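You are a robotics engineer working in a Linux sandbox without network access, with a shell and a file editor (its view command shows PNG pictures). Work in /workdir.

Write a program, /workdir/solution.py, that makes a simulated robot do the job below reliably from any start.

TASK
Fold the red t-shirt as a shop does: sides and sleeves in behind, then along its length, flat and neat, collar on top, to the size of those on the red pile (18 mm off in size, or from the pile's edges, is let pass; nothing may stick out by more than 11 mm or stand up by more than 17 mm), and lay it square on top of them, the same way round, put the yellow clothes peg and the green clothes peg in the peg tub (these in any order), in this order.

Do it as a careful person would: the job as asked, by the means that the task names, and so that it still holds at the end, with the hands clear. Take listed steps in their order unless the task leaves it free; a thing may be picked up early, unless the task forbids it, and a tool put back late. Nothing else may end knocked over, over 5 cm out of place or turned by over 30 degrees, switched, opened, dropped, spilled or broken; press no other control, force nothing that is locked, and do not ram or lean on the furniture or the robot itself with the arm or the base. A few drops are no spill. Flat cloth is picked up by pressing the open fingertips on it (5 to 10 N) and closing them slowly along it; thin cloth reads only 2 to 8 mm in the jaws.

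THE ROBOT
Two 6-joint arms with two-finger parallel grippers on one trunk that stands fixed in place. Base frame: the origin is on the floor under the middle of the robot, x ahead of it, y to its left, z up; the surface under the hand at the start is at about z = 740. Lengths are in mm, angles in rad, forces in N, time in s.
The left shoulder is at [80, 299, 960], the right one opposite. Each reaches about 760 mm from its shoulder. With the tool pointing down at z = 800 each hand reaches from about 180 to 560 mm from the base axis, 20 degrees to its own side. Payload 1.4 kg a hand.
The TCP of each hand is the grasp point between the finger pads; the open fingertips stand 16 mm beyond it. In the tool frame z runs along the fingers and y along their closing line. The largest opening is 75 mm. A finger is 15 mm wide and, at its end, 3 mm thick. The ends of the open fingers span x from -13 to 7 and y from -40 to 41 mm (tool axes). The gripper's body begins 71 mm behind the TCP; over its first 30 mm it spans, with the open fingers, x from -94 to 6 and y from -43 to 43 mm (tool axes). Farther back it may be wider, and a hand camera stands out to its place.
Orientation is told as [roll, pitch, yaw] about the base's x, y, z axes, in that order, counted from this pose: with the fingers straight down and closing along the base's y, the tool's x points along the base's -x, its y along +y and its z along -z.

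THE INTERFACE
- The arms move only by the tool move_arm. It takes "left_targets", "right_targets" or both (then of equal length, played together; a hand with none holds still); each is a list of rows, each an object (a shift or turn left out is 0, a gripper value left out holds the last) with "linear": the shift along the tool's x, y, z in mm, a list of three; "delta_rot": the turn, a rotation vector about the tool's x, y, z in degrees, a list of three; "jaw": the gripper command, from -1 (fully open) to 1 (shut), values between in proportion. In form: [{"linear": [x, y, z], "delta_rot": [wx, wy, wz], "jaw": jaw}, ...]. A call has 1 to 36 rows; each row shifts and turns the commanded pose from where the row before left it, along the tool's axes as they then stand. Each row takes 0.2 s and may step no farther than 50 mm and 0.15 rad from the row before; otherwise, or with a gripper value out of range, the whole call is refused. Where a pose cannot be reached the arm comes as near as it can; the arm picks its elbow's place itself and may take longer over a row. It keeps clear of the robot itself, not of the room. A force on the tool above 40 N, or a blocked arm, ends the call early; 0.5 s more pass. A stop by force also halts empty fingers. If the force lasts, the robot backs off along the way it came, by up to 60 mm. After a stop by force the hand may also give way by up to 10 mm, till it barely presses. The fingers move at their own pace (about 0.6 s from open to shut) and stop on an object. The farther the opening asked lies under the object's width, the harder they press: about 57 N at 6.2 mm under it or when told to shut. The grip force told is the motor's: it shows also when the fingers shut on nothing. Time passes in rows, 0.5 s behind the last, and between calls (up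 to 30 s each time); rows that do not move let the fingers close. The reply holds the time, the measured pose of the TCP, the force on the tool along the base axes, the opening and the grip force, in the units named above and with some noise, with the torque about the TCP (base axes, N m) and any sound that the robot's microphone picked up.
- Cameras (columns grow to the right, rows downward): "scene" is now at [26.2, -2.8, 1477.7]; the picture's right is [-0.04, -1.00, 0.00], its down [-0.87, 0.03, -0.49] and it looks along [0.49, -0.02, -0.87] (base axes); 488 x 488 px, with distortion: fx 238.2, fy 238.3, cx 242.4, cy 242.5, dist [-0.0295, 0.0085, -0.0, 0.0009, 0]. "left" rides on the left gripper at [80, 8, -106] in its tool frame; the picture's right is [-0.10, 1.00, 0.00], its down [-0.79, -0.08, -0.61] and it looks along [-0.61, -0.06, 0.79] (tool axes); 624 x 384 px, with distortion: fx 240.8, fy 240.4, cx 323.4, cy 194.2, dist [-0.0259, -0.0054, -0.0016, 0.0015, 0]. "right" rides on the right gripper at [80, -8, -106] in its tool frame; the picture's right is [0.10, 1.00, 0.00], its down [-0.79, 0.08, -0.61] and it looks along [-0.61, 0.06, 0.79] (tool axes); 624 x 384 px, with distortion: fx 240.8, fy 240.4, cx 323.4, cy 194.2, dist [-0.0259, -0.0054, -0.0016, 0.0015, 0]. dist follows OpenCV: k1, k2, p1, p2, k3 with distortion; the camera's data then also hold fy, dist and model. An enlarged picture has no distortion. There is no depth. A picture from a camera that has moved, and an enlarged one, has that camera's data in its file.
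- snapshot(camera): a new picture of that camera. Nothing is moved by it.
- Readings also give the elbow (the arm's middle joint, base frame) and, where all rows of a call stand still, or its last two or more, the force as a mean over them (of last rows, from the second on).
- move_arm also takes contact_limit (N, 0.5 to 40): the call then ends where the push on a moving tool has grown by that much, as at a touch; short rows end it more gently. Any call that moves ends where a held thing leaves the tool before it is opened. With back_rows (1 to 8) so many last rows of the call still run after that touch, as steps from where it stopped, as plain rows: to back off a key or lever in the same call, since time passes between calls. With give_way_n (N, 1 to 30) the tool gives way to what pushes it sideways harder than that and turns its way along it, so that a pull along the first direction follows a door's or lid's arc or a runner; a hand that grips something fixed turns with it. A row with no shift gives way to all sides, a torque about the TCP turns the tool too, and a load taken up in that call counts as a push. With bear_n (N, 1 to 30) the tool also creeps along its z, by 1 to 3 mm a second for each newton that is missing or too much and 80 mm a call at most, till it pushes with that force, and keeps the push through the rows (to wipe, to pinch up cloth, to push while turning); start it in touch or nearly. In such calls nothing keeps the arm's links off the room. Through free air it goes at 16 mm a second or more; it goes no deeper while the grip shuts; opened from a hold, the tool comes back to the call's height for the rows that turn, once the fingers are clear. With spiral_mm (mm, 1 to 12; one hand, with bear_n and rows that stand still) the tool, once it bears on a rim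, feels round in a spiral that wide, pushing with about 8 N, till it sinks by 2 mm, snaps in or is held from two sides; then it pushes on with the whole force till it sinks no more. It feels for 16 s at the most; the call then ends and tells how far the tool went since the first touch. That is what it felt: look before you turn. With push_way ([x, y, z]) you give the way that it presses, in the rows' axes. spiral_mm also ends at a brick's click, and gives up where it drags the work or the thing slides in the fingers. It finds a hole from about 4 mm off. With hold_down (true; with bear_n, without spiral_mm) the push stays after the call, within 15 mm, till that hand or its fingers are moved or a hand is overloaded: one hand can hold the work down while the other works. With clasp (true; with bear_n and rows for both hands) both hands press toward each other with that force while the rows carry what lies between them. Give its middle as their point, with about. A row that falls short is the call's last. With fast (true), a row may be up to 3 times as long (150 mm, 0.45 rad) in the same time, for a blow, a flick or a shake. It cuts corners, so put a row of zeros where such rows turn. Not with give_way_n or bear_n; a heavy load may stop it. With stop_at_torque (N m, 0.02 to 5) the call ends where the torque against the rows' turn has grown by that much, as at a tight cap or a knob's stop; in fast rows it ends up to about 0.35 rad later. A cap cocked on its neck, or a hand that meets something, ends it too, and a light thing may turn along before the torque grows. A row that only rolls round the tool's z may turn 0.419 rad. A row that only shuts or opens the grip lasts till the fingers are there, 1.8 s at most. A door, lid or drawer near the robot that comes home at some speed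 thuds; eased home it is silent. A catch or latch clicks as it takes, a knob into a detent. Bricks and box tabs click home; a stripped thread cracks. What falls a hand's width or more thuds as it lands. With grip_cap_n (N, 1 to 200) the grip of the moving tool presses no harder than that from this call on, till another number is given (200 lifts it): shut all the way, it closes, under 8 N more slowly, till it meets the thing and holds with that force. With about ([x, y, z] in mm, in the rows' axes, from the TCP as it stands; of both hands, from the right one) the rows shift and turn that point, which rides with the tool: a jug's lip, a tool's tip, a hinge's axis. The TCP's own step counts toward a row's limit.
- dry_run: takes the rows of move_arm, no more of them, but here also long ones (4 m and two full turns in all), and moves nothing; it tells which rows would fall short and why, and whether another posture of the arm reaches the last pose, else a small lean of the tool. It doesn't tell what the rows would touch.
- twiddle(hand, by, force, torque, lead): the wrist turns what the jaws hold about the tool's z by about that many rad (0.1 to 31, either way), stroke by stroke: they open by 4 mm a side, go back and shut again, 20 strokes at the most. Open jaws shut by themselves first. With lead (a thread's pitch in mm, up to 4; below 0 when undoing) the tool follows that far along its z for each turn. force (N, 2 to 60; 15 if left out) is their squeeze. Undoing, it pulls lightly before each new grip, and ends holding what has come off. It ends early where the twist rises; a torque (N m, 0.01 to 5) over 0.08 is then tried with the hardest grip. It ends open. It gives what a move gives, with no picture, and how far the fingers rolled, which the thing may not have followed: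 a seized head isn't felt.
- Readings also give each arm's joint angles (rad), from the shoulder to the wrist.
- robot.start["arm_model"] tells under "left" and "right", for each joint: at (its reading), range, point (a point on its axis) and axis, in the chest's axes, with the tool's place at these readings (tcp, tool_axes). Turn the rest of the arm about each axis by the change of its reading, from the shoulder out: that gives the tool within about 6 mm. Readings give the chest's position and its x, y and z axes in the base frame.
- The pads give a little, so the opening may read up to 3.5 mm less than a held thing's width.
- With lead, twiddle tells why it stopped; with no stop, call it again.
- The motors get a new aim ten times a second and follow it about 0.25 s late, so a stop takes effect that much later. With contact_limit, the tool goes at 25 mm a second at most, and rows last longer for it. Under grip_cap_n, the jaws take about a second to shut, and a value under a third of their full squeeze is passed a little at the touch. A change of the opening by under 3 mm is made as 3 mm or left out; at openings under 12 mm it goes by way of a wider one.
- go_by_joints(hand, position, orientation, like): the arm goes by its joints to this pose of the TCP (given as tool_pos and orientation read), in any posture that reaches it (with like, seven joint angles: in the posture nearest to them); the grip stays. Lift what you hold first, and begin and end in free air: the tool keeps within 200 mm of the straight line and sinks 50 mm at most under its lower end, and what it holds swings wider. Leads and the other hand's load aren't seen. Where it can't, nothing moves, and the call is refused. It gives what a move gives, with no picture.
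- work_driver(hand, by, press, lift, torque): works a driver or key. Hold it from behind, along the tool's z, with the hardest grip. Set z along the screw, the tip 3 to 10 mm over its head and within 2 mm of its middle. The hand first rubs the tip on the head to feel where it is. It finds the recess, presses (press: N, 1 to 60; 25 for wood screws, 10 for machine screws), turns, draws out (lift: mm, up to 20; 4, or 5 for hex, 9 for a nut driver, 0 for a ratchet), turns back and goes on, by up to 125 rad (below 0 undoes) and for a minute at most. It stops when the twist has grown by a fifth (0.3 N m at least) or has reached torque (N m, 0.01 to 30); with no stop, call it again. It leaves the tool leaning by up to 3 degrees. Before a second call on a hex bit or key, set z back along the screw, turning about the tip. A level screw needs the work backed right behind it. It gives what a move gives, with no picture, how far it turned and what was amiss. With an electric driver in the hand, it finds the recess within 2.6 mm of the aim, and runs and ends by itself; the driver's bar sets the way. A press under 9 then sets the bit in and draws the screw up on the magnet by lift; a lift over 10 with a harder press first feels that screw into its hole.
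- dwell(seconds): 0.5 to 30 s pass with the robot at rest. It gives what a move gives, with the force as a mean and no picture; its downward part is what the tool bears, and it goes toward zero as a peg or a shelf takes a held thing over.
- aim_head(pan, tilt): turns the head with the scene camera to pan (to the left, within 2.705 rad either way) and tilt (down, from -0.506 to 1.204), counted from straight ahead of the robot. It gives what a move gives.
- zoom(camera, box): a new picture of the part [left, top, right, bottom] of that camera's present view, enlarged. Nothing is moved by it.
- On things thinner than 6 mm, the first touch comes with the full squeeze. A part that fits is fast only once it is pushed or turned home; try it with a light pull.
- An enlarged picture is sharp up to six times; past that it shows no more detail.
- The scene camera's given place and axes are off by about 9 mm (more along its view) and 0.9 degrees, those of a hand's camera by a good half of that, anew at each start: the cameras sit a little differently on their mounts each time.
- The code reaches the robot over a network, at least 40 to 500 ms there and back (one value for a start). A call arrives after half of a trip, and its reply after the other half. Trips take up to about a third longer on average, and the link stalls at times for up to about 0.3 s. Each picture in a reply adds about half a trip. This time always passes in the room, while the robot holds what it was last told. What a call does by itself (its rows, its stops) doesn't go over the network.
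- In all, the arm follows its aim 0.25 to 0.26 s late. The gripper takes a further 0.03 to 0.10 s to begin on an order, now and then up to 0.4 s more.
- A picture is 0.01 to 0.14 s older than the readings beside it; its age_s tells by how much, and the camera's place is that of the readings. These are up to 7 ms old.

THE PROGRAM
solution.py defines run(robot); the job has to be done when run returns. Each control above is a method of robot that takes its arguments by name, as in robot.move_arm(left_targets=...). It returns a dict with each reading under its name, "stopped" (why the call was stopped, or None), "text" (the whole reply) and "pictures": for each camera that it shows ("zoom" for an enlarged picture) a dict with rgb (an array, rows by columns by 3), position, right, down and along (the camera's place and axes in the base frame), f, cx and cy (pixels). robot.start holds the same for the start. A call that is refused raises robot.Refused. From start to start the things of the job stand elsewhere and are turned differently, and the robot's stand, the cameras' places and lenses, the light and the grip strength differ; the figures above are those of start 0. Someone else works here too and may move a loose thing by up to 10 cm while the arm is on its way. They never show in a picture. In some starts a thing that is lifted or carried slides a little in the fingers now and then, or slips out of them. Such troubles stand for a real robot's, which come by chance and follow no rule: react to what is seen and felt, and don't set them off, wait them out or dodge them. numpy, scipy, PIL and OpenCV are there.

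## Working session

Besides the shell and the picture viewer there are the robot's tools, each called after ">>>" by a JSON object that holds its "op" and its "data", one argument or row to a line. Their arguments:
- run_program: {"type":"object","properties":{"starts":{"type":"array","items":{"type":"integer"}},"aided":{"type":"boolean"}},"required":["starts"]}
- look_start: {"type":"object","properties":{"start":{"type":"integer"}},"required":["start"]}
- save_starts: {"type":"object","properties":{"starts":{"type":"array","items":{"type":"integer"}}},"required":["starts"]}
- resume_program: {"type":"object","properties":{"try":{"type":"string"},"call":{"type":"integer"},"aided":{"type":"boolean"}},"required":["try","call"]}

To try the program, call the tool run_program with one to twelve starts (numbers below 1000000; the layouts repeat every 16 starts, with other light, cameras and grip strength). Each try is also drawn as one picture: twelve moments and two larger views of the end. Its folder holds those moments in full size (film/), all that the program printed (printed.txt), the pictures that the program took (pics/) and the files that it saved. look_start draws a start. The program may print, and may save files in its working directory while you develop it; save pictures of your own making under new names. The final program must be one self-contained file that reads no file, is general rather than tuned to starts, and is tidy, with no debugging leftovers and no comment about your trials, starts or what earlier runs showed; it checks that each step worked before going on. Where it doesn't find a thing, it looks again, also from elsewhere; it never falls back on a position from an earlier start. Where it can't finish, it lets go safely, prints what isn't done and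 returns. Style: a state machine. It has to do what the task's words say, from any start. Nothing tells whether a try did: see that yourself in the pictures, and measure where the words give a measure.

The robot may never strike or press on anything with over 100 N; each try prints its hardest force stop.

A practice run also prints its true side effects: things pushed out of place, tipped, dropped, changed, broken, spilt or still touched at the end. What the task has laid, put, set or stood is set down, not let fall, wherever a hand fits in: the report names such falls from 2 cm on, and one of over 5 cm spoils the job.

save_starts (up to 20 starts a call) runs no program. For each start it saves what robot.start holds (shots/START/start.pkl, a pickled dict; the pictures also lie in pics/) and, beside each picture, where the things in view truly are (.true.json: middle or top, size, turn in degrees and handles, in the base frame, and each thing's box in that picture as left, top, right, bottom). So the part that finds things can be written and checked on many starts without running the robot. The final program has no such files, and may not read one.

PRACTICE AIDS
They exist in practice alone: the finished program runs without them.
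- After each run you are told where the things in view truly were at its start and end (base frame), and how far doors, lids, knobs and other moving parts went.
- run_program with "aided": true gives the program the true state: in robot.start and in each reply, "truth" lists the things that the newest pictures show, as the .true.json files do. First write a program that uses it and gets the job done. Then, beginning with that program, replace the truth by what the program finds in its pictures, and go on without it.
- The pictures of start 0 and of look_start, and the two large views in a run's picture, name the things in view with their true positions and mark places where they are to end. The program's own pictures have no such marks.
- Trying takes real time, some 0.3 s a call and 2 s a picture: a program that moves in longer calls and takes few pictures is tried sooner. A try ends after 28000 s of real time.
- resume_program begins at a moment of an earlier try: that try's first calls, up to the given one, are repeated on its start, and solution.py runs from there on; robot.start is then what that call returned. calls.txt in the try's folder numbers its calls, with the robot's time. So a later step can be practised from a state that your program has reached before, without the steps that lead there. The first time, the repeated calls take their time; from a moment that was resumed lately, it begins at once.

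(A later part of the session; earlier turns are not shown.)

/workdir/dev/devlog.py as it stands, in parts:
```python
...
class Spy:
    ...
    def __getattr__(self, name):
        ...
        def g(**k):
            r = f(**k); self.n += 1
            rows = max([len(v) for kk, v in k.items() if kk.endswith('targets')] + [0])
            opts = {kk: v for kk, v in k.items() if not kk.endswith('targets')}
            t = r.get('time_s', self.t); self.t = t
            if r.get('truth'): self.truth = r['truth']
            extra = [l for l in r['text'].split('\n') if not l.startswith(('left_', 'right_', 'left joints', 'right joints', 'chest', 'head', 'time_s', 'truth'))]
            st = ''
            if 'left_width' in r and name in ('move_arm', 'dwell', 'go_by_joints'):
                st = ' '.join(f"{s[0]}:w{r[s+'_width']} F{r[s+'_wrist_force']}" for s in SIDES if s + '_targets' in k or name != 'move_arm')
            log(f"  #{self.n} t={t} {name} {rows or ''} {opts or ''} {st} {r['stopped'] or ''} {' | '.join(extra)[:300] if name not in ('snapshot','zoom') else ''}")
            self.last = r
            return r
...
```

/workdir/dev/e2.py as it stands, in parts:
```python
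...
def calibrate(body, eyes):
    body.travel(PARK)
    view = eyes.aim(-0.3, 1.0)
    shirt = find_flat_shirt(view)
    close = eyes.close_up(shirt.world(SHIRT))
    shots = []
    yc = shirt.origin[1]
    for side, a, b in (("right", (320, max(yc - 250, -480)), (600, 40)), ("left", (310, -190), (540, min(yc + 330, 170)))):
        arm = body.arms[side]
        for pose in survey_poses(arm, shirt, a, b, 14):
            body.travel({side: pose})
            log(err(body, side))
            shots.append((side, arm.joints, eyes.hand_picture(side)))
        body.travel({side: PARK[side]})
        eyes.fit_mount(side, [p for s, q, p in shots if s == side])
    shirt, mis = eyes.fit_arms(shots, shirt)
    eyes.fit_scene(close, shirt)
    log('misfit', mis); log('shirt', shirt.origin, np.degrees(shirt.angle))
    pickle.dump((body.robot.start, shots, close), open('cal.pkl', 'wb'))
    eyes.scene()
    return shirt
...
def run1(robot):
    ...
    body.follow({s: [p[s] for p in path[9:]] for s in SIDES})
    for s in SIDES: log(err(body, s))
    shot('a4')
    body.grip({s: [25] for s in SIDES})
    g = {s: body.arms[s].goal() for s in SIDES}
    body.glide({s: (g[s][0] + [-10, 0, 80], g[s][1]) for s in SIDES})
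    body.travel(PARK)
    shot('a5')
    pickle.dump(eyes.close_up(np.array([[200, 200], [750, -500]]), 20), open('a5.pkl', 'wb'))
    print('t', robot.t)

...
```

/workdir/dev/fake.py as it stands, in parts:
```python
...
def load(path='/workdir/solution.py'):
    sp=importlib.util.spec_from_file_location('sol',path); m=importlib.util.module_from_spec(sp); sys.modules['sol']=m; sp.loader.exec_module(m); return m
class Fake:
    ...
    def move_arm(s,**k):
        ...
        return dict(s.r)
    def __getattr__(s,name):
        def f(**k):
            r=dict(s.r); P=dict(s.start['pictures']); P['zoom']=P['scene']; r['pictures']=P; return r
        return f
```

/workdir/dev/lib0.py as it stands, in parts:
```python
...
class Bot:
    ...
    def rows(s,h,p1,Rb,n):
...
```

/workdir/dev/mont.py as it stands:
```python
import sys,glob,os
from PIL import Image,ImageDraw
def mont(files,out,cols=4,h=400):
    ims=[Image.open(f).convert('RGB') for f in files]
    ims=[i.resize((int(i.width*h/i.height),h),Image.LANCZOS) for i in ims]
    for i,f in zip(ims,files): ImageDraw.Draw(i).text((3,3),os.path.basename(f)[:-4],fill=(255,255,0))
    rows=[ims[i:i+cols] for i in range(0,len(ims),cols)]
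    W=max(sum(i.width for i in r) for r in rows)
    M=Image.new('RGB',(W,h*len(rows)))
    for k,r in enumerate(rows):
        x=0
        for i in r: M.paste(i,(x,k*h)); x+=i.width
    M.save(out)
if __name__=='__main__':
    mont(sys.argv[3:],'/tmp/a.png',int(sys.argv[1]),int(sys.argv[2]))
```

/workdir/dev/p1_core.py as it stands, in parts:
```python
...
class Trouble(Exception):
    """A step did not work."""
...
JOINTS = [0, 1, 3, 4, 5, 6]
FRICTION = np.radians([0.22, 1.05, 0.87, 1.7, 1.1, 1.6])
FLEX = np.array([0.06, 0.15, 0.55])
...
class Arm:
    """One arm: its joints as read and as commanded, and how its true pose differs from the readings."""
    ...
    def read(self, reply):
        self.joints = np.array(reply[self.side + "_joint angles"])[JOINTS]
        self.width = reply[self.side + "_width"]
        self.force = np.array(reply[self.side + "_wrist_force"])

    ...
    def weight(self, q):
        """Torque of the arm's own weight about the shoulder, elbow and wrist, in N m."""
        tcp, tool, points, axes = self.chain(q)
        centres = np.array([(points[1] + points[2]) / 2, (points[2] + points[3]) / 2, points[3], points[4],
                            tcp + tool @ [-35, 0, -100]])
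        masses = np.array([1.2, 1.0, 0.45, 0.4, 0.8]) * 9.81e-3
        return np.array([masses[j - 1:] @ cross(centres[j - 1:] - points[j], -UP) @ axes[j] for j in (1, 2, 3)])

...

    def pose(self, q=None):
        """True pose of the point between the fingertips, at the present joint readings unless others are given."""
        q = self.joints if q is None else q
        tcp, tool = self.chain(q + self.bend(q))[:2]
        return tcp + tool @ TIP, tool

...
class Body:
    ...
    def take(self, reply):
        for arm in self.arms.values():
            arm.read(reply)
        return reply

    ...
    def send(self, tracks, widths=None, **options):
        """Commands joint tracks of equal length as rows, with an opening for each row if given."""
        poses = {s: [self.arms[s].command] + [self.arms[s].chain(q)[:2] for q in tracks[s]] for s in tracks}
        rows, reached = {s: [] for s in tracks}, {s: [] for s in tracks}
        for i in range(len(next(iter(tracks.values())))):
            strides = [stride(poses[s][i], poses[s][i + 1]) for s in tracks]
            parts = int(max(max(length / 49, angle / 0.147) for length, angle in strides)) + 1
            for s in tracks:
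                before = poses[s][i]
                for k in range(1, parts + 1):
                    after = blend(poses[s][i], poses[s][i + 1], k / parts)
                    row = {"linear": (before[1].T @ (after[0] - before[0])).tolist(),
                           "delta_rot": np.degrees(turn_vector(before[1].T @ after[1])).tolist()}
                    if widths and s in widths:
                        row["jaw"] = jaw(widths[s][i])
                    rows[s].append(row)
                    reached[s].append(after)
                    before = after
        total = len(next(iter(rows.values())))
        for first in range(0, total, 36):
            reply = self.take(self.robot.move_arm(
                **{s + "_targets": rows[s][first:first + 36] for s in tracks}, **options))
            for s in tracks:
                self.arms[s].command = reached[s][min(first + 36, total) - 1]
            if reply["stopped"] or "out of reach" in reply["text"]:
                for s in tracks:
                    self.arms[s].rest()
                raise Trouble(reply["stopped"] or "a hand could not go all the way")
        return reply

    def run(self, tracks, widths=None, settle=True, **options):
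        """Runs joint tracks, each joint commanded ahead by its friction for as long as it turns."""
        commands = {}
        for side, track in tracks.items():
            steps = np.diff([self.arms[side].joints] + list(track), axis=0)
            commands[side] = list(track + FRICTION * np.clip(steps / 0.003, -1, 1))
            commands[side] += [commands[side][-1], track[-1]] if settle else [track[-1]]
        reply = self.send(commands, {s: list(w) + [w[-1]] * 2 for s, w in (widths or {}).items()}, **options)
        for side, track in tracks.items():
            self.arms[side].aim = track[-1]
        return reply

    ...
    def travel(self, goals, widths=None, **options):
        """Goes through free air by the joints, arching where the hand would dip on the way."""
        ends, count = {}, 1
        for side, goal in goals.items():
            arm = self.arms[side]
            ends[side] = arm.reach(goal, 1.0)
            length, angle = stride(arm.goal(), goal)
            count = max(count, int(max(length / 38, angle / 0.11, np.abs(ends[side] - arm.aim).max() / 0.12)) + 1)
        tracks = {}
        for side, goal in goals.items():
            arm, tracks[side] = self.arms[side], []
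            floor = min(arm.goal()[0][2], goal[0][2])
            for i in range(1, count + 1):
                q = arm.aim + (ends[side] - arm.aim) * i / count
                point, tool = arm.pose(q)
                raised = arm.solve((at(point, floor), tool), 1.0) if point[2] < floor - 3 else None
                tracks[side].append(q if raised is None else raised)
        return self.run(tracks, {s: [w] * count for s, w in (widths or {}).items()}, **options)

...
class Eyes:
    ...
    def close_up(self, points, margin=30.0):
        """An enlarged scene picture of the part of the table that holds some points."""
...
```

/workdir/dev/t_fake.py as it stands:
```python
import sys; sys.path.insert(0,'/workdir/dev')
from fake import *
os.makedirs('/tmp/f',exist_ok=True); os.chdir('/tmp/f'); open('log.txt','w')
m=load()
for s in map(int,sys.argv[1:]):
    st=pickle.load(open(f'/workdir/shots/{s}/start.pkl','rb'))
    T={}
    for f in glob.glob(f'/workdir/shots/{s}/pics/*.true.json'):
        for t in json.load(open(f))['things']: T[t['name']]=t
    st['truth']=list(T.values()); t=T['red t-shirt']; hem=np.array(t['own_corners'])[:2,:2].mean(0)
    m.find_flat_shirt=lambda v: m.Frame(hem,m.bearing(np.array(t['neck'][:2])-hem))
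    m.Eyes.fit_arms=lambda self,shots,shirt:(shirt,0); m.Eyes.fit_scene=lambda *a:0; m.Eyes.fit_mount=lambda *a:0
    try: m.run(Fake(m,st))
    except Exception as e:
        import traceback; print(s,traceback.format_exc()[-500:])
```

>>> {"op": "run_program", "data": {
  "starts": [0,1,2,3,5,7,9,14],
  "aided": true
}}

```text
start 0: the program ran to its end; ended at 42 s after 30 calls; force stops 0; side effects: none; picture: runs/012_start0/film.png
truly, at the start (base frame, mm): red t-shirt middle [457.0, -104.0, 742.0], its own corners (two of the hem, then the upper outer ends) [[197.0, 78.0, 742.0], [197.0, -286.0, 743.0], [584.0, -378.0, 742.0], [584.0, 170.0, 742.0]], the middle of its top edge [681.0, -104.0, 742.0], 100% lying open; yellow clothes peg middle [304.0, 363.0, 748.0], turned 162.0 degrees; tub top [435.0, 290.0, 744.0], turned -90.0 degrees; green clothes peg middle [339.0, 225.0, 748.0], turned -67.0 degrees; peg tub middle [435.0, 290.0, 760.0], turned -90.0 degrees
truly, at the end (base frame, mm): red t-shirt middle [457.0, -104.0, 742.0], its own corners (two of the hem, then the upper outer ends) [[197.0, 78.0, 742.0], [197.0, -286.0, 743.0], [584.0, -378.0, 742.0], [584.0, 170.0, 742.0]], the middle of its top edge [681.0, -104.0, 742.0], 100% lying open; yellow clothes peg middle [304.0, 363.0, 748.0], turned 162.0 degrees; tub top [435.0, 290.0, 744.0], turned -90.0 degrees; green clothes peg middle [339.0, 225.0, 748.0], turned -67.0 degrees; peg tub middle [435.0, 290.0, 760.0], turned -90.0 degrees
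trouble a hand could not go all the way

start 1: the program crashed; ended at 94 s after 62 calls; force stops 0; side effects: none; picture: runs/012_start1/film.png
truly, at the start (base frame, mm): red t-shirt middle [448.0, -185.0, 742.0], its own corners (two of the hem, then the upper outer ends) [[186.0, -6.0, 742.0], [191.0, -371.0, 743.0], [578.0, -458.0, 742.0], [571.0, 91.0, 742.0]], the middle of its top edge [672.0, -182.0, 742.0], 100% lying open; yellow clothes peg middle [345.0, 145.0, 748.0], turned -109.0 degrees; tub top [435.0, 190.0, 744.0], turned -90.0 degrees; green clothes peg middle [238.0, 128.0, 748.0], turned 124.0 degrees; peg tub middle [435.0, 190.0, 760.0], turned -90.0 degrees
truly, at the end (base frame, mm): red t-shirt middle [448.0, -185.0, 742.0], its own corners (two of the hem, then the upper outer ends) [[186.0, -6.0, 742.0], [191.0, -371.0, 743.0], [578.0, -458.0, 742.0], [571.0, 91.0, 742.0]], the middle of its top edge [672.0, -182.0, 742.0], 100% lying open; yellow clothes peg middle [345.0, 145.0, 748.0], turned -109.0 degrees; tub top [435.0, 190.0, 744.0], turned -90.0 degrees; green clothes peg middle [238.0, 128.0, 748.0], turned 124.0 degrees; folded red t-shirt middle [358.0, -585.0, 771.0], turned -85.0 degrees; folded red t-shirt middle [360.0, -590.0, 750.0], turned -88.0 degrees; peg tub middle [435.0, 190.0, 760.0], turned -90.0 degrees
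Traceback (most recent call last):
  File "solution.py", line 660, in run
    try: run1(robot)
         ~~~~^^^^^^^
  File "solution.py", line 667, in run1
    shirt = calibrate(body, eyes)
  File "solution.py", line 646, in calibrate
    pickle.dump((body.robot.start, shots, close), open('cal.pkl', 'wb'))
    ~~~~~~~~~~~^^^^^^^^^^^^^^^^^^^^^^^^^^^^^^^^^^^^^^^^^^^^^^^^^^^^^^^^^
_pickle.PicklingError: Can't pickle <class '<run_path>.View'>: import of module '<run_path>' failed

start 2: the program ran to its end; ended at 45 s after 28 calls; force stops 0; side effects: none; picture: runs/012_start2/film.png
truly, at the start (base frame, mm): red t-shirt middle [507.0, -250.0, 742.0], its own corners (two of the hem, then the upper outer ends) [[242.0, -75.0, 742.0], [253.0, -439.0, 743.0], [641.0, -521.0, 742.0], [626.0, 28.0, 742.0]], the middle of its top edge [731.0, -244.0, 742.0], 100% lying open; yellow clothes peg middle [382.0, 193.0, 748.0], turned 110.0 degrees; tub top [485.0, 140.0, 744.0], turned -90.0 degrees; green clothes peg middle [364.0, -13.0, 748.0], turned -179.0 degrees; peg tub middle [485.0, 140.0, 760.0], turned -90.0 degrees
truly, at the end (base frame, mm): red t-shirt middle [507.0, -250.0, 742.0], its own corners (two of the hem, then the upper outer ends) [[242.0, -75.0, 742.0], [253.0, -439.0, 743.0], [641.0, -521.0, 742.0], [626.0, 28.0, 742.0]], the middle of its top edge [731.0, -244.0, 742.0], 100% lying open; yellow clothes peg middle [382.0, 193.0, 748.0], turned 110.0 degrees; tub top [485.0, 140.0, 744.0], turned -90.0 degrees; green clothes peg middle [364.0, -13.0, 748.0], turned -179.0 degrees; peg tub middle [485.0, 140.0, 760.0], turned -90.0 degrees
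trouble a hand could not go all the way

start 3: the program ran to its end; ended at 37 s after 28 calls; force stops 0; side effects: none; picture: runs/012_start3/film.png
truly, at the start (base frame, mm): red t-shirt middle [494.0, -245.0, 742.0], its own corners (two of the hem, then the upper outer ends) [[234.0, -63.0, 742.0], [234.0, -427.0, 743.0], [621.0, -520.0, 743.0], [621.0, 29.0, 743.0]], the middle of its top edge [718.0, -245.0, 742.0], 100% lying open; yellow clothes peg middle [335.0, 137.0, 748.0], turned -81.0 degrees; tub top [485.0, 140.0, 744.0], turned -90.0 degrees; green clothes peg middle [342.0, 43.0, 748.0], turned -178.0 degrees; peg tub middle [485.0, 140.0, 760.0], turned -90.0 degrees
truly, at the end (base frame, mm): red t-shirt middle [494.0, -245.0, 742.0], its own corners (two of the hem, then the upper outer ends) [[234.0, -63.0, 742.0], [234.0, -427.0, 743.0], [621.0, -520.0, 743.0], [621.0, 29.0, 743.0]], the middle of its top edge [718.0, -245.0, 742.0], 100% lying open; yellow clothes peg middle [335.0, 137.0, 748.0], turned -81.0 degrees; tub top [485.0, 140.0, 744.0], turned -90.0 degrees; green clothes peg middle [342.0, 43.0, 748.0], turned -178.0 degrees; peg tub middle [485.0, 140.0, 760.0], turned -90.0 degrees
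trouble a hand could not go all the way

start 5: the program ran to its end; ended at 42 s after 28 calls; force stops 0; side effects: none; picture: runs/012_start5/film.png
truly, at the start (base frame, mm): red t-shirt middle [524.0, -289.0, 742.0], its own corners (two of the hem, then the upper outer ends) [[270.0, -99.0, 742.0], [259.0, -464.0, 743.0], [642.0, -567.0, 743.0], [659.0, -19.0, 742.0]], the middle of its top edge [748.0, -296.0, 742.0], 100% lying open; yellow clothes peg middle [337.0, 168.0, 748.0], turned -113.0 degrees; tub top [535.0, 90.0, 744.0], turned -90.0 degrees; green clothes peg middle [391.0, 12.0, 748.0], turned 108.0 degrees; peg tub middle [535.0, 90.0, 760.0], turned -90.0 degrees
truly, at the end (base frame, mm): red t-shirt middle [524.0, -289.0, 742.0], its own corners (two of the hem, then the upper outer ends) [[270.0, -99.0, 742.0], [259.0, -464.0, 743.0], [642.0, -567.0, 743.0], [659.0, -19.0, 742.0]], the middle of its top edge [748.0, -296.0, 742.0], 100% lying open; yellow clothes peg middle [337.0, 168.0, 748.0], turned -113.0 degrees; tub top [535.0, 90.0, 744.0], turned -90.0 degrees; green clothes peg middle [391.0, 12.0, 748.0], turned 108.0 degrees; peg tub middle [535.0, 90.0, 760.0], turned -90.0 degrees
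trouble a hand could not go all the way

start 7: the program crashed; ended at 97 s after 62 calls; force stops 0; side effects: none; picture: runs/012_start7/film.png
truly, at the start (base frame, mm): red t-shirt middle [459.0, -194.0, 742.0], its own corners (two of the hem, then the upper outer ends) [[196.0, -17.0, 742.0], [203.0, -382.0, 743.0], [591.0, -466.0, 743.0], [580.0, 83.0, 742.0]], the middle of its top edge [683.0, -189.0, 742.0], 100% lying open; yellow clothes peg middle [282.0, 242.0, 748.0], turned 173.0 degrees; tub top [435.0, 190.0, 744.0], turned -90.0 degrees; green clothes peg middle [350.0, 44.0, 748.0], turned -141.0 degrees; peg tub middle [435.0, 190.0, 760.0], turned -90.0 degrees
truly, at the end (base frame, mm): red t-shirt middle [459.0, -194.0, 742.0], its own corners (two of the hem, then the upper outer ends) [[196.0, -17.0, 742.0], [203.0, -382.0, 743.0], [591.0, -466.0, 743.0], [580.0, 83.0, 742.0]], the middle of its top edge [683.0, -189.0, 742.0], 100% lying open; yellow clothes peg middle [282.0, 242.0, 748.0], turned 173.0 degrees; tub top [435.0, 190.0, 744.0], turned -90.0 degrees; green clothes peg middle [350.0, 44.0, 748.0], turned -141.0 degrees; folded red t-shirt middle [347.0, -588.0, 771.0], turned -102.0 degrees; folded red t-shirt middle [343.0, -601.0, 750.0], turned -105.0 degrees; peg tub middle [435.0, 190.0, 760.0], turned -90.0 degrees
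Traceback (most recent call last):
  File "solution.py", line 660, in run
    try: run1(robot)
         ~~~~^^^^^^^
  File "solution.py", line 667, in run1
    shirt = calibrate(body, eyes)
  File "solution.py", line 646, in calibrate
    pickle.dump((body.robot.start, shots, close), open('cal.pkl', 'wb'))
    ~~~~~~~~~~~^^^^^^^^^^^^^^^^^^^^^^^^^^^^^^^^^^^^^^^^^^^^^^^^^^^^^^^^^
_pickle.PicklingError: Can't pickle <class '<run_path>.View'>: import of module '<run_path>' failed

start 9: the program ran to its end; ended at 86 s after 84 calls; force stops 0; side effects: none; picture: runs/012_start9/film.png
truly, at the start (base frame, mm): red t-shirt middle [454.0, -89.0, 742.0], its own corners (two of the hem, then the upper outer ends) [[186.0, 82.0, 742.0], [203.0, -283.0, 743.0], [593.0, -357.0, 742.0], [568.0, 191.0, 742.0]], the middle of its top edge [678.0, -79.0, 742.0], 100% lying open; yellow clothes peg middle [219.0, 344.0, 748.0], turned -113.0 degrees; tub top [435.0, 290.0, 744.0], turned -90.0 degrees; green clothes peg middle [264.0, 244.0, 748.0], turned 26.0 degrees; peg tub middle [435.0, 290.0, 760.0], turned -90.0 degrees
truly, at the end (base frame, mm): red t-shirt middle [454.0, -89.0, 742.0], its own corners (two of the hem, then the upper outer ends) [[186.0, 82.0, 742.0], [203.0, -283.0, 743.0], [593.0, -357.0, 742.0], [568.0, 191.0, 742.0]], the middle of its top edge [678.0, -79.0, 742.0], 100% lying open; yellow clothes peg middle [219.0, 344.0, 748.0], turned -113.0 degrees; tub top [435.0, 290.0, 744.0], turned -90.0 degrees; green clothes peg middle [264.0, 244.0, 748.0], turned 26.0 degrees; folded red t-shirt middle [362.0, -474.0, 771.0], turned -77.0 degrees; peg tub middle [435.0, 290.0, 760.0], turned -90.0 degrees; folded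 red t-shirt middle [365.0, -475.0, 750.0], turned -80.0 degrees

start 14: the program ran to its end; ended at 81 s after 84 calls; force stops 0; side effects: none; picture: runs/012_start14/film.png
truly, at the start (base frame, mm): red t-shirt middle [452.0, -103.0, 742.0], its own corners (two of the hem, then the upper outer ends) [[196.0, 84.0, 742.0], [189.0, -281.0, 743.0], [573.0, -380.0, 743.0], [584.0, 169.0, 742.0]], the middle of its top edge [676.0, -108.0, 742.0], 100% lying open; yellow clothes peg middle [323.0, 427.0, 748.0], turned -7.0 degrees; tub top [435.0, 290.0, 744.0], turned -90.0 degrees; green clothes peg middle [373.0, 141.0, 748.0], turned -29.0 degrees; peg tub middle [435.0, 290.0, 760.0], turned -90.0 degrees
truly, at the end (base frame, mm): red t-shirt middle [452.0, -103.0, 742.0], its own corners (two of the hem, then the upper outer ends) [[196.0, 84.0, 742.0], [189.0, -281.0, 743.0], [573.0, -380.0, 743.0], [584.0, 169.0, 742.0]], the middle of its top edge [676.0, -108.0, 742.0], 100% lying open; yellow clothes peg middle [323.0, 427.0, 748.0], turned -7.0 degrees; tub top [435.0, 290.0, 744.0], turned -90.0 degrees; green clothes peg middle [373.0, 141.0, 748.0], turned -29.0 degrees; peg tub middle [435.0, 290.0, 760.0], turned -90.0 degrees; folded red t-shirt middle [362.0, -510.0, 771.0], turned -84.0 degrees; folded red t-shirt middle [365.0, -514.0, 750.0], turned -87.0 degrees
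```

```bash
cd /workdir; for s in 0 2 3 5; do tail -3 runs/012_start$s/log.txt | head -1 | cut -c1-330; done; grep -A2 misfit runs/012_start{1,7}/log.txt | cut -c1-260; python3 - <<'E'
import pickle,numpy as np,cv2
im=np.full((6*150,1500,3),255,np.uint8)
for si,s in enumerate((9,14)):
  D=pickle.load(open(f'runs/012_start{s}/h.pkl','rb'))
  for pi,d in enumerate(D):
    C=np.degrees([a for a,b in d]); Q=np.degrees([b for a,b in d])
    for j in range(6):
        o=np.array([125+250*j,75+150*(si*3+pi)]); P=np.c_[(C[:,j]-C[0,j])*28,-(Q[:,j]-C[:,j])*30]+o
        cv2.line(im,(o[0]-120,o[1]),(o[0]+120,o[1]),(200,200,200)); [cv2.line(im,(o[0]-120,o[1]+k),(o[0]+120,o[1]+k),(235,235,235)) for k in (-30,30,-60,60)]
        cv2.polylines(im,[P.round().astype(np.int32)],False,(200,0,0)); [cv2.circle(im,tuple(p.round().astype(int).tolist()),2,(0,0,200),-1) for p in P]
cv2.imwrite('/tmp/a.png',im)
E
```

```text
  #28 t=39.5 snapshot  {'camera': 'right'}   
  #26 t=40.3 snapshot  {'camera': 'right'}   
  #26 t=33.9 snapshot  {'camera': 'right'}   
  #26 t=38.6 snapshot  {'camera': 'right'}   
runs/012_start1/log.txt:misfit [ 5.3  6.1  2.2  6.6  3.1  8.5  1.   0.9  2.7  3.1  4.4 13.   2.4  4.1  3.5  4.   1.3  3.9  4.5  4.   1.8  3.7 14.2  4.4  2.2  6.3  7.9 18.9]
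runs/012_start1/log.txt-shirt [ 181.  -188.9] 1.0952392962449218
--
runs/012_start7/log.txt:misfit [ 6.8  5.6  6.9  7.6  1.7  5.9  2.3  3.5  2.5  3.   9.1 11.9  4.6  4.3  4.4  2.9  1.2  2.7  3.5  1.9  2.3  3.  12.7  5.1  3.   8.   8.5  8.9]
runs/012_start7/log.txt-shirt [ 198.5 -199.2] 2.093905717895509
```

View /tmp/a.png

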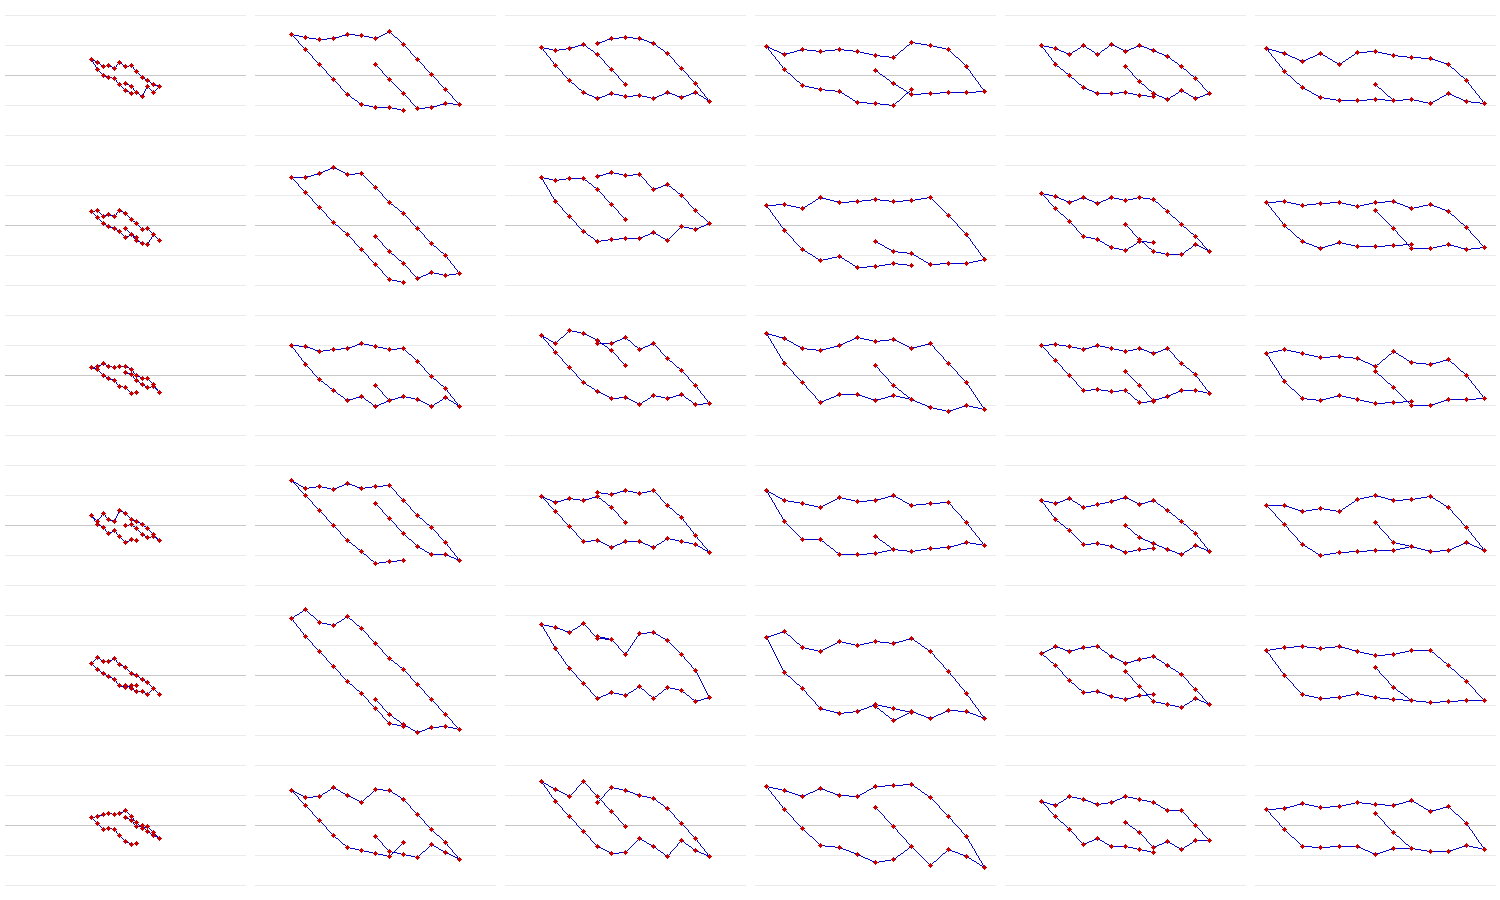

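```bash
cd /workdir; for s in 0 2 3 5; do tail -2 runs/012_start$s/log.txt | head -1 | cut -c1-330; done; python3 - <<'E'
import sys; sys.path.insert(0,'dev')
from p1_core import *
import pickle
np.set_printoptions(precision=2,suppress=True,linewidth=220)
st=pickle.load(open('shots/0/start.pkl','rb')); a=Arm('right',st)
for s in (9,14):
  for d in pickle.load(open(f'runs/012_start{s}/h.pkl','rb')):
    C=np.array([x for x,y in d]); E=np.degrees(np.array([y for x,y in d])-C)*[1,1,-1,1,1,1]
    dn=E[15:19].mean(0); up=(E[5:7].sum(0)+E[25:27].sum(0))/4
    print(a.weight(C[0]),'f',(dn-up)/2,'bias',(dn+up)/2*[1,1,-1,1,1,1])
E
```

```text
  #29 t=41.8 move_arm 10  r:w75.0 F[-3.6, -6.3, -1.9]  right hand out of reach, approached as far as the arm can: row 8 (row 8: the arm would meet the other arm; short by 40.0 mm and 0.052 rad)
  #27 t=43.8 move_arm 12  r:w75.0 F[-4.3, -4.8, -0.6]  right hand out of reach, approached as far as the arm can: row 10 (row 10: the arm would meet the other arm; short by 31.0 mm and 0.087 rad)
  #27 t=36.5 move_arm 12  r:w75.1 F[-1.5, -1.4, 0.9]  right hand out of reach, approached as far as the arm can: row 9 (row 9: the arm would meet the other arm; short by 3.0 mm and 0.0 rad)
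  #27 t=41.5 move_arm 13  r:w75.0 F[-1.2, 0.4, 0.3]  right hand out of reach, approached as far as the arm can: row 10 (row 10: the arm would meet the other arm; short by 5.0 mm and 0.0 rad)
[7.35 4.6  0.25] f [0.46 1.15 0.85 0.74 0.79 0.78] bias [-0.06  0.11  0.17  0.09  0.1  -0.07]
[12.33  6.08  0.95] f [0.39 1.73 0.89 0.98 0.8  0.73] bias [ 0.01 -0.01  0.74 -0.27  0.14  0.02]
[5.3  6.37 1.08] f [0.43 0.87 0.98 1.   0.84 0.79] bias [-0.1   0.04  0.16  0.1   0.13 -0.05]
[7.35 4.6  0.25] f [0.37 1.22 0.8  0.78 0.77 0.66] bias [-0.1   0.09  0.17  0.06 -0.01 -0.08]
[12.34  6.08  0.95] f [0.46 1.79 1.04 1.18 0.81 0.86] bias [ 0.02  0.09  0.41 -0.06  0.05  0.04]
[5.3  6.37 1.08] f [0.41 0.99 1.01 1.12 0.75 0.67] bias [-0.09  0.09  0.16  0.05  0.08 -0.07]
```

```bash
cd /workdir; python3 - <<'E'
import pickle,numpy as np
for s in range(16):
    st=pickle.load(open(f'shots/{s}/start.pkl','rb')); print(s,np.round(st['left_tool_pos']),np.round(st['right_tool_pos']),st['head pan, tilt'],end=' | ' if s%2==0 else '\n')
E
python3 dev/mont.py 3 488 runs/012_start{5,2,0}/pics/003_scene.png
```

```text
0 [302. 291. 995.] [270.  10. 952.] [-0.038, 1.058] | 1 [306. 128. 978.] [257. -86. 996.] [-0.407, 1.194]
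2 [312. 114. 951.] [ 348. -185.  951.] [-0.321, 1.079] | 3 [320.  85. 952.] [ 358. -163.  951.] [-0.314, 1.108]
4 [264.  63. 975.] [ 306. -301.  972.] [-0.436, 1.098] | 5 [317.  97. 950.] [ 354. -171.  951.] [-0.421, 1.079]
6 [317. 112. 951.] [ 352. -174.  951.] [-0.394, 1.192] | 7 [357. 167. 950.] [ 357. -165.  951.] [-0.246, 1.136]
8 [288. 273. 984.] [268. -41. 996.] [-0.068, 1.121] | 9 [ 258.  302. 1022.] [269.  11. 952.] [0.031, 1.157]
10 [311. 115. 951.] [ 348. -179.  951.] [-0.405, 1.182] | 11 [316.  99. 952.] [ 357. -166.  951.] [-0.33, 1.103]
12 [365. 223. 951.] [ 309. -126.  986.] [-0.182, 1.082] | 13 [314. 120. 951.] [ 294. -156.  992.] [-0.351, 1.11]
14 [283. 276. 950.] [271. -21. 952.] [0.024, 1.162] | 15 [ 301.  257. 1023.] [270. -23. 951.] [0.023, 1.107]Traceback (most recent call last):
  File "/workdir/dev/mont.py", line 15, in <module>
    mont(sys.argv[3:],'/tmp/a.png',int(sys.argv[1]),int(sys.argv[2]))
    ~~~~^^^^^^^^^^^^^^^^^^^^^^^^^^^^^^^^^^^^^^^^^^^^^^^^^^^^^^^^^^^^^
  File "/workdir/dev/mont.py", line 4, in mont
    ims=[Image.open(f).convert('RGB') for f in files]
         ~~~~~~~~~~^^^
    fp = builtins.open(filename, "rb")
FileNotFoundError: [Errno 2] No such file or directory: 'runs/012_start0/pics/003_scene.png'
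```

View /tmp/a.png

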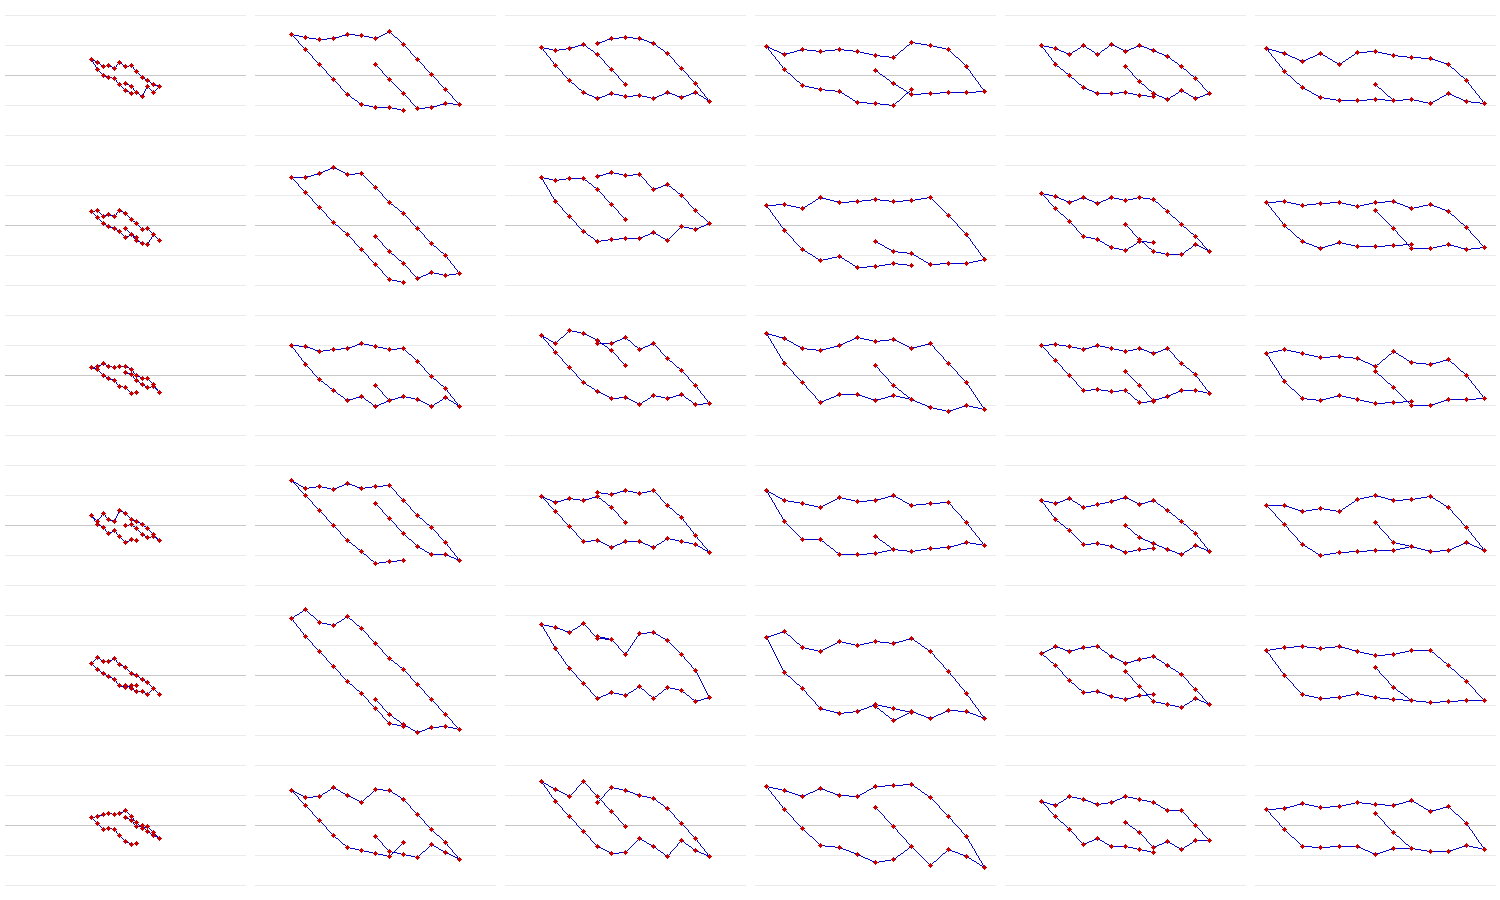

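```bash
cd /workdir; python3 - <<'E'
s=open('dev/p1_core.py').read()
s=s.replace("FRICTION = np.radians([0.22, 1.05, 0.87, 1.7, 1.1, 1.6])","FRICTION = np.radians([0.4, 0.3, 0.92, 0.95, 0.78, 0.74])\nSHOULDER_FRICTION = np.radians([0, 0.12, 0, 0, 0, 0])")
s=s.replace('''            reply = self.take(self.robot.move_arm(
                **{s + "_targets": rows[s][first:first + 36] for s in tracks}, **options))
''','''            targets = {s + "_targets": rows[s][first:first + 36] for s in tracks}
            verdict = self.robot.dry_run(**targets)["text"]
            if "fall short" in verdict:
                if first:
                    for s in tracks:
                        self.arms[s].aim = self.arms[s].joints
                raise Trouble(verdict)
            reply = self.take(self.robot.move_arm(**targets, **options))
''')
s=s.replace('''            steps = np.diff([self.arms[side].joints] + list(track), axis=0)
            commands[side] = list(track + FRICTION * np.clip(steps / 0.003, -1, 1))
''','''            arm = self.arms[side]
            steps = np.diff([arm.joints] + list(track), axis=0)
            commands[side] = [q + arm.friction(q) * np.clip(step / 0.003, -1, 1) for q, step in zip(track, steps)]
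''')
s=s.replace('''    def pose(self, q=None):''','''    def friction(self, q):
        """How far a turning joint trails its command."""
        return FRICTION + SHOULDER_FRICTION * abs(self.weight(q)[0])

    def pose(self, q=None):''')
open('dev/p1_core.py','w').write(s)
s=open('dev/e2.py').read()
s=s.replace("(600, 40)","(600, 0)")
s=s.replace("            body.travel({side: pose})\n","            try: body.travel({side: pose})\n            except Trouble: continue\n")
s=s.replace("shots, close), open","shots, vars(close), shirt.origin, shirt.angle), open").replace("pickle.dump(eyes.close_up(np.array([[200, 200], [750, -500]]), 20),","pickle.dump(vars(eyes.close_up(np.array([[200, 200], [750, -500]]), 20)),")
open('dev/e2.py','w').write(s)
s=open('dev/devlog.py').read()
s=s.replace("            r = f(**k); self.n += 1\n","            r = f(**k); self.n += 1\n            if name == 'dry_run' and 'every row' in r['text']: return r\n")
open('dev/devlog.py','w').write(s)
s=open('dev/fake.py').read()
s=s.replace("    def __getattr__(s,name):","    def dry_run(s,**k): return dict(text='every row is in reach',stopped=None)\n    def __getattr__(s,name):")
open('dev/fake.py','w').write(s)
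s=open('dev/t_fake.py').read()
s=s.replace("m=load()","m=load(); del sys.modules['sol']")
open('dev/t_fake.py','w').write(s)
E
cat dev/p1_core.py dev/devlog.py dev/e2.py > solution.py; python3 dev/t_fake.py 0 1 2 3 5 7
```

```text
t 105.90000000000003
t 106.30000000000004
t 108.5
t 109.90000000000002
t 110.7
t 110.70000000000002
```

>>> {"op": "run_program", "data": {
  "starts": [0,1,2,3,5,7],
  "aided": true
}}

```text
start 0: the program ran to its end; ended at 97 s after 96 calls; force stops 0; side effects: none; picture: runs/013_start0/film.png
truly, at the start (base frame, mm): red t-shirt middle [457.0, -104.0, 742.0], its own corners (two of the hem, then the upper outer ends) [[197.0, 78.0, 742.0], [197.0, -286.0, 743.0], [584.0, -378.0, 742.0], [584.0, 170.0, 742.0]], the middle of its top edge [681.0, -104.0, 742.0], 100% lying open; yellow clothes peg middle [304.0, 363.0, 748.0], turned 162.0 degrees; tub top [435.0, 290.0, 744.0], turned -90.0 degrees; green clothes peg middle [339.0, 225.0, 748.0], turned -67.0 degrees; peg tub middle [435.0, 290.0, 760.0], turned -90.0 degrees
truly, at the end (base frame, mm): red t-shirt middle [457.0, -104.0, 742.0], its own corners (two of the hem, then the upper outer ends) [[197.0, 78.0, 742.0], [197.0, -286.0, 743.0], [584.0, -378.0, 742.0], [584.0, 170.0, 742.0]], the middle of its top edge [681.0, -104.0, 742.0], 100% lying open; yellow clothes peg middle [304.0, 363.0, 748.0], turned 162.0 degrees; tub top [435.0, 290.0, 744.0], turned -90.0 degrees; green clothes peg middle [339.0, 225.0, 748.0], turned -67.0 degrees; peg tub middle [435.0, 290.0, 760.0], turned -90.0 degrees
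trouble left hand would fall short: row 9 (row 9: the arm would meet the other arm; short by 24.0 mm and 0.07 rad; no clear posture reaches the last pose from here; it does with the tool turned by [-0.105, 0.244, 0.017] rad about the base axes)

start 1: the program ran to its end; ended at 109 s after 96 calls; force stops 0; side effects: none; picture: runs/013_start1/film.png
truly, at the start (base frame, mm): red t-shirt middle [448.0, -185.0, 742.0], its own corners (two of the hem, then the upper outer ends) [[186.0, -6.0, 742.0], [191.0, -371.0, 743.0], [578.0, -458.0, 742.0], [571.0, 91.0, 742.0]], the middle of its top edge [672.0, -182.0, 742.0], 100% lying open; yellow clothes peg middle [345.0, 145.0, 748.0], turned -109.0 degrees; tub top [435.0, 190.0, 744.0], turned -90.0 degrees; green clothes peg middle [238.0, 128.0, 748.0], turned 124.0 degrees; peg tub middle [435.0, 190.0, 760.0], turned -90.0 degrees
truly, at the end (base frame, mm): red t-shirt middle [448.0, -185.0, 742.0], its own corners (two of the hem, then the upper outer ends) [[186.0, -6.0, 742.0], [191.0, -371.0, 743.0], [578.0, -458.0, 742.0], [571.0, 91.0, 742.0]], the middle of its top edge [672.0, -182.0, 742.0], 100% lying open; yellow clothes peg middle [345.0, 145.0, 748.0], turned -109.0 degrees; tub top [435.0, 190.0, 744.0], turned -90.0 degrees; green clothes peg middle [238.0, 128.0, 748.0], turned 124.0 degrees; peg tub middle [435.0, 190.0, 760.0], turned -90.0 degrees
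trouble left hand would fall short: row 7, 8, 9 (row 7: the arm would meet the other arm; short by 29.0 mm and 0.0 rad; no clear posture reaches the last pose from here; it does with the tool turned by [-0.244, 0.087, -0.017] rad about the base axes)

start 2: the program ran to its end; ended at 187 s after 126 calls; force stops 0; side effects: none; picture: runs/013_start2/film.png
truly, at the start (base frame, mm): red t-shirt middle [507.0, -250.0, 742.0], its own corners (two of the hem, then the upper outer ends) [[242.0, -75.0, 742.0], [253.0, -439.0, 743.0], [641.0, -521.0, 742.0], [626.0, 28.0, 742.0]], the middle of its top edge [731.0, -244.0, 742.0], 100% lying open; yellow clothes peg middle [382.0, 193.0, 748.0], turned 110.0 degrees; tub top [485.0, 140.0, 744.0], turned -90.0 degrees; green clothes peg middle [364.0, -13.0, 748.0], turned -179.0 degrees; peg tub middle [485.0, 140.0, 760.0], turned -90.0 degrees
truly, at the end (base frame, mm): red t-shirt middle [508.0, -85.0, 754.0], its own corners (two of the hem, then the upper outer ends) [[306.0, -30.0, 745.0], [480.0, 73.0, 752.0], [391.0, -243.0, 741.0], [628.0, 55.0, 741.0]], the middle of its top edge [664.0, -214.0, 743.0], 54% lying open; yellow clothes peg middle [382.0, 193.0, 748.0], turned 110.0 degrees; tub top [485.0, 140.0, 744.0], turned -90.0 degrees; peg tub middle [485.0, 140.0, 760.0], turned -90.0 degrees; folded red t-shirt middle [455.0, -680.0, 771.0], turned -90.0 degrees; folded red t-shirt middle [453.0, -689.0, 750.0], turned -93.0 degrees
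t 186.1

start 3: the program ran to its end; ended at 114 s after 107 calls; force stops 0; side effects: ts tee is still touched; picture: runs/013_start3/film.png
truly, at the start (base frame, mm): red t-shirt middle [494.0, -245.0, 742.0], its own corners (two of the hem, then the upper outer ends) [[234.0, -63.0, 742.0], [234.0, -427.0, 743.0], [621.0, -520.0, 743.0], [621.0, 29.0, 743.0]], the middle of its top edge [718.0, -245.0, 742.0], 100% lying open; yellow clothes peg middle [335.0, 137.0, 748.0], turned -81.0 degrees; tub top [485.0, 140.0, 744.0], turned -90.0 degrees; green clothes peg middle [342.0, 43.0, 748.0], turned -178.0 degrees; peg tub middle [485.0, 140.0, 760.0], turned -90.0 degrees
truly, at the end (base frame, mm): red t-shirt middle [494.0, -248.0, 743.0], its own corners (two of the hem, then the upper outer ends) [[230.0, -105.0, 744.0], [235.0, -425.0, 743.0], [621.0, -520.0, 742.0], [612.0, 28.0, 742.0]], the middle of its top edge [717.0, -244.0, 742.0], 100% lying open; peg tub middle [485.0, 140.0, 760.0], turned -90.0 degrees
trouble left hand would fall short: row 3 (row 3: the arm would meet the other arm; short by 18.0 mm and 0.0 rad; another posture of the arm reaches the last pose)

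start 5: the program ran to its end; ended at 109 s after 98 calls; force stops 0; side effects: none; picture: runs/013_start5/film.png
truly, at the start (base frame, mm): red t-shirt middle [524.0, -289.0, 742.0], its own corners (two of the hem, then the upper outer ends) [[270.0, -99.0, 742.0], [259.0, -464.0, 743.0], [642.0, -567.0, 743.0], [659.0, -19.0, 742.0]], the middle of its top edge [748.0, -296.0, 742.0], 100% lying open; yellow clothes peg middle [337.0, 168.0, 748.0], turned -113.0 degrees; tub top [535.0, 90.0, 744.0], turned -90.0 degrees; green clothes peg middle [391.0, 12.0, 748.0], turned 108.0 degrees; peg tub middle [535.0, 90.0, 760.0], turned -90.0 degrees
truly, at the end (base frame, mm): red t-shirt middle [524.0, -289.0, 742.0], its own corners (two of the hem, then the upper outer ends) [[270.0, -99.0, 742.0], [259.0, -464.0, 743.0], [642.0, -567.0, 743.0], [659.0, -19.0, 742.0]], the middle of its top edge [748.0, -296.0, 742.0], 100% lying open; yellow clothes peg middle [337.0, 168.0, 748.0], turned -113.0 degrees; tub top [535.0, 90.0, 744.0], turned -90.0 degrees; green clothes peg middle [391.0, 12.0, 748.0], turned 108.0 degrees; peg tub middle [535.0, 90.0, 760.0], turned -90.0 degrees
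trouble left hand would fall short: row 11, 13 (row 11: the arm would meet the other arm; short by 40.0 mm and 0.105 rad; no clear posture reaches the last pose from here; it does with the tool turned by [-0.052, 0.227, -0.105] rad about the base axes)

start 7: the program ran to its end; ended at 142 s after 116 calls; force stops 0; side effects: ts tee is still touched; picture: runs/013_start7/film.png
truly, at the start (base frame, mm): red t-shirt middle [459.0, -194.0, 742.0], its own corners (two of the hem, then the upper outer ends) [[196.0, -17.0, 742.0], [203.0, -382.0, 743.0], [591.0, -466.0, 743.0], [580.0, 83.0, 742.0]], the middle of its top edge [683.0, -189.0, 742.0], 100% lying open; yellow clothes peg middle [282.0, 242.0, 748.0], turned 173.0 degrees; tub top [435.0, 190.0, 744.0], turned -90.0 degrees; green clothes peg middle [350.0, 44.0, 748.0], turned -141.0 degrees; peg tub middle [435.0, 190.0, 760.0], turned -90.0 degrees
truly, at the end (base frame, mm): red t-shirt middle [514.0, -269.0, 826.0], its own corners (two of the hem, then the upper outer ends) [[500.0, -19.0, 911.0], [555.0, -27.0, 742.0], [660.0, -408.0, 741.0], [517.0, -367.0, 805.0]], the middle of its top edge [515.0, -470.0, 852.0], 39% lying open; yellow clothes peg middle [282.0, 242.0, 748.0], turned 173.0 degrees; green clothes peg middle [350.0, 44.0, 748.0], turned -141.0 degrees; folded red t-shirt middle [347.0, -588.0, 771.0], turned -102.0 degrees; folded red t-shirt middle [343.0, -601.0, 750.0], turned -105.0 degrees; peg tub middle [435.0, 190.0, 760.0], turned -90.0 degrees
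trouble left hand would fall short: row 11 (row 11: the arm would meet the robot's body; short by 24.0 mm and 0.017 rad; no clear posture reaches the last pose from here; it does with the tool turned by [0.175, 0.192, 0.0] rad about the base axes)
```

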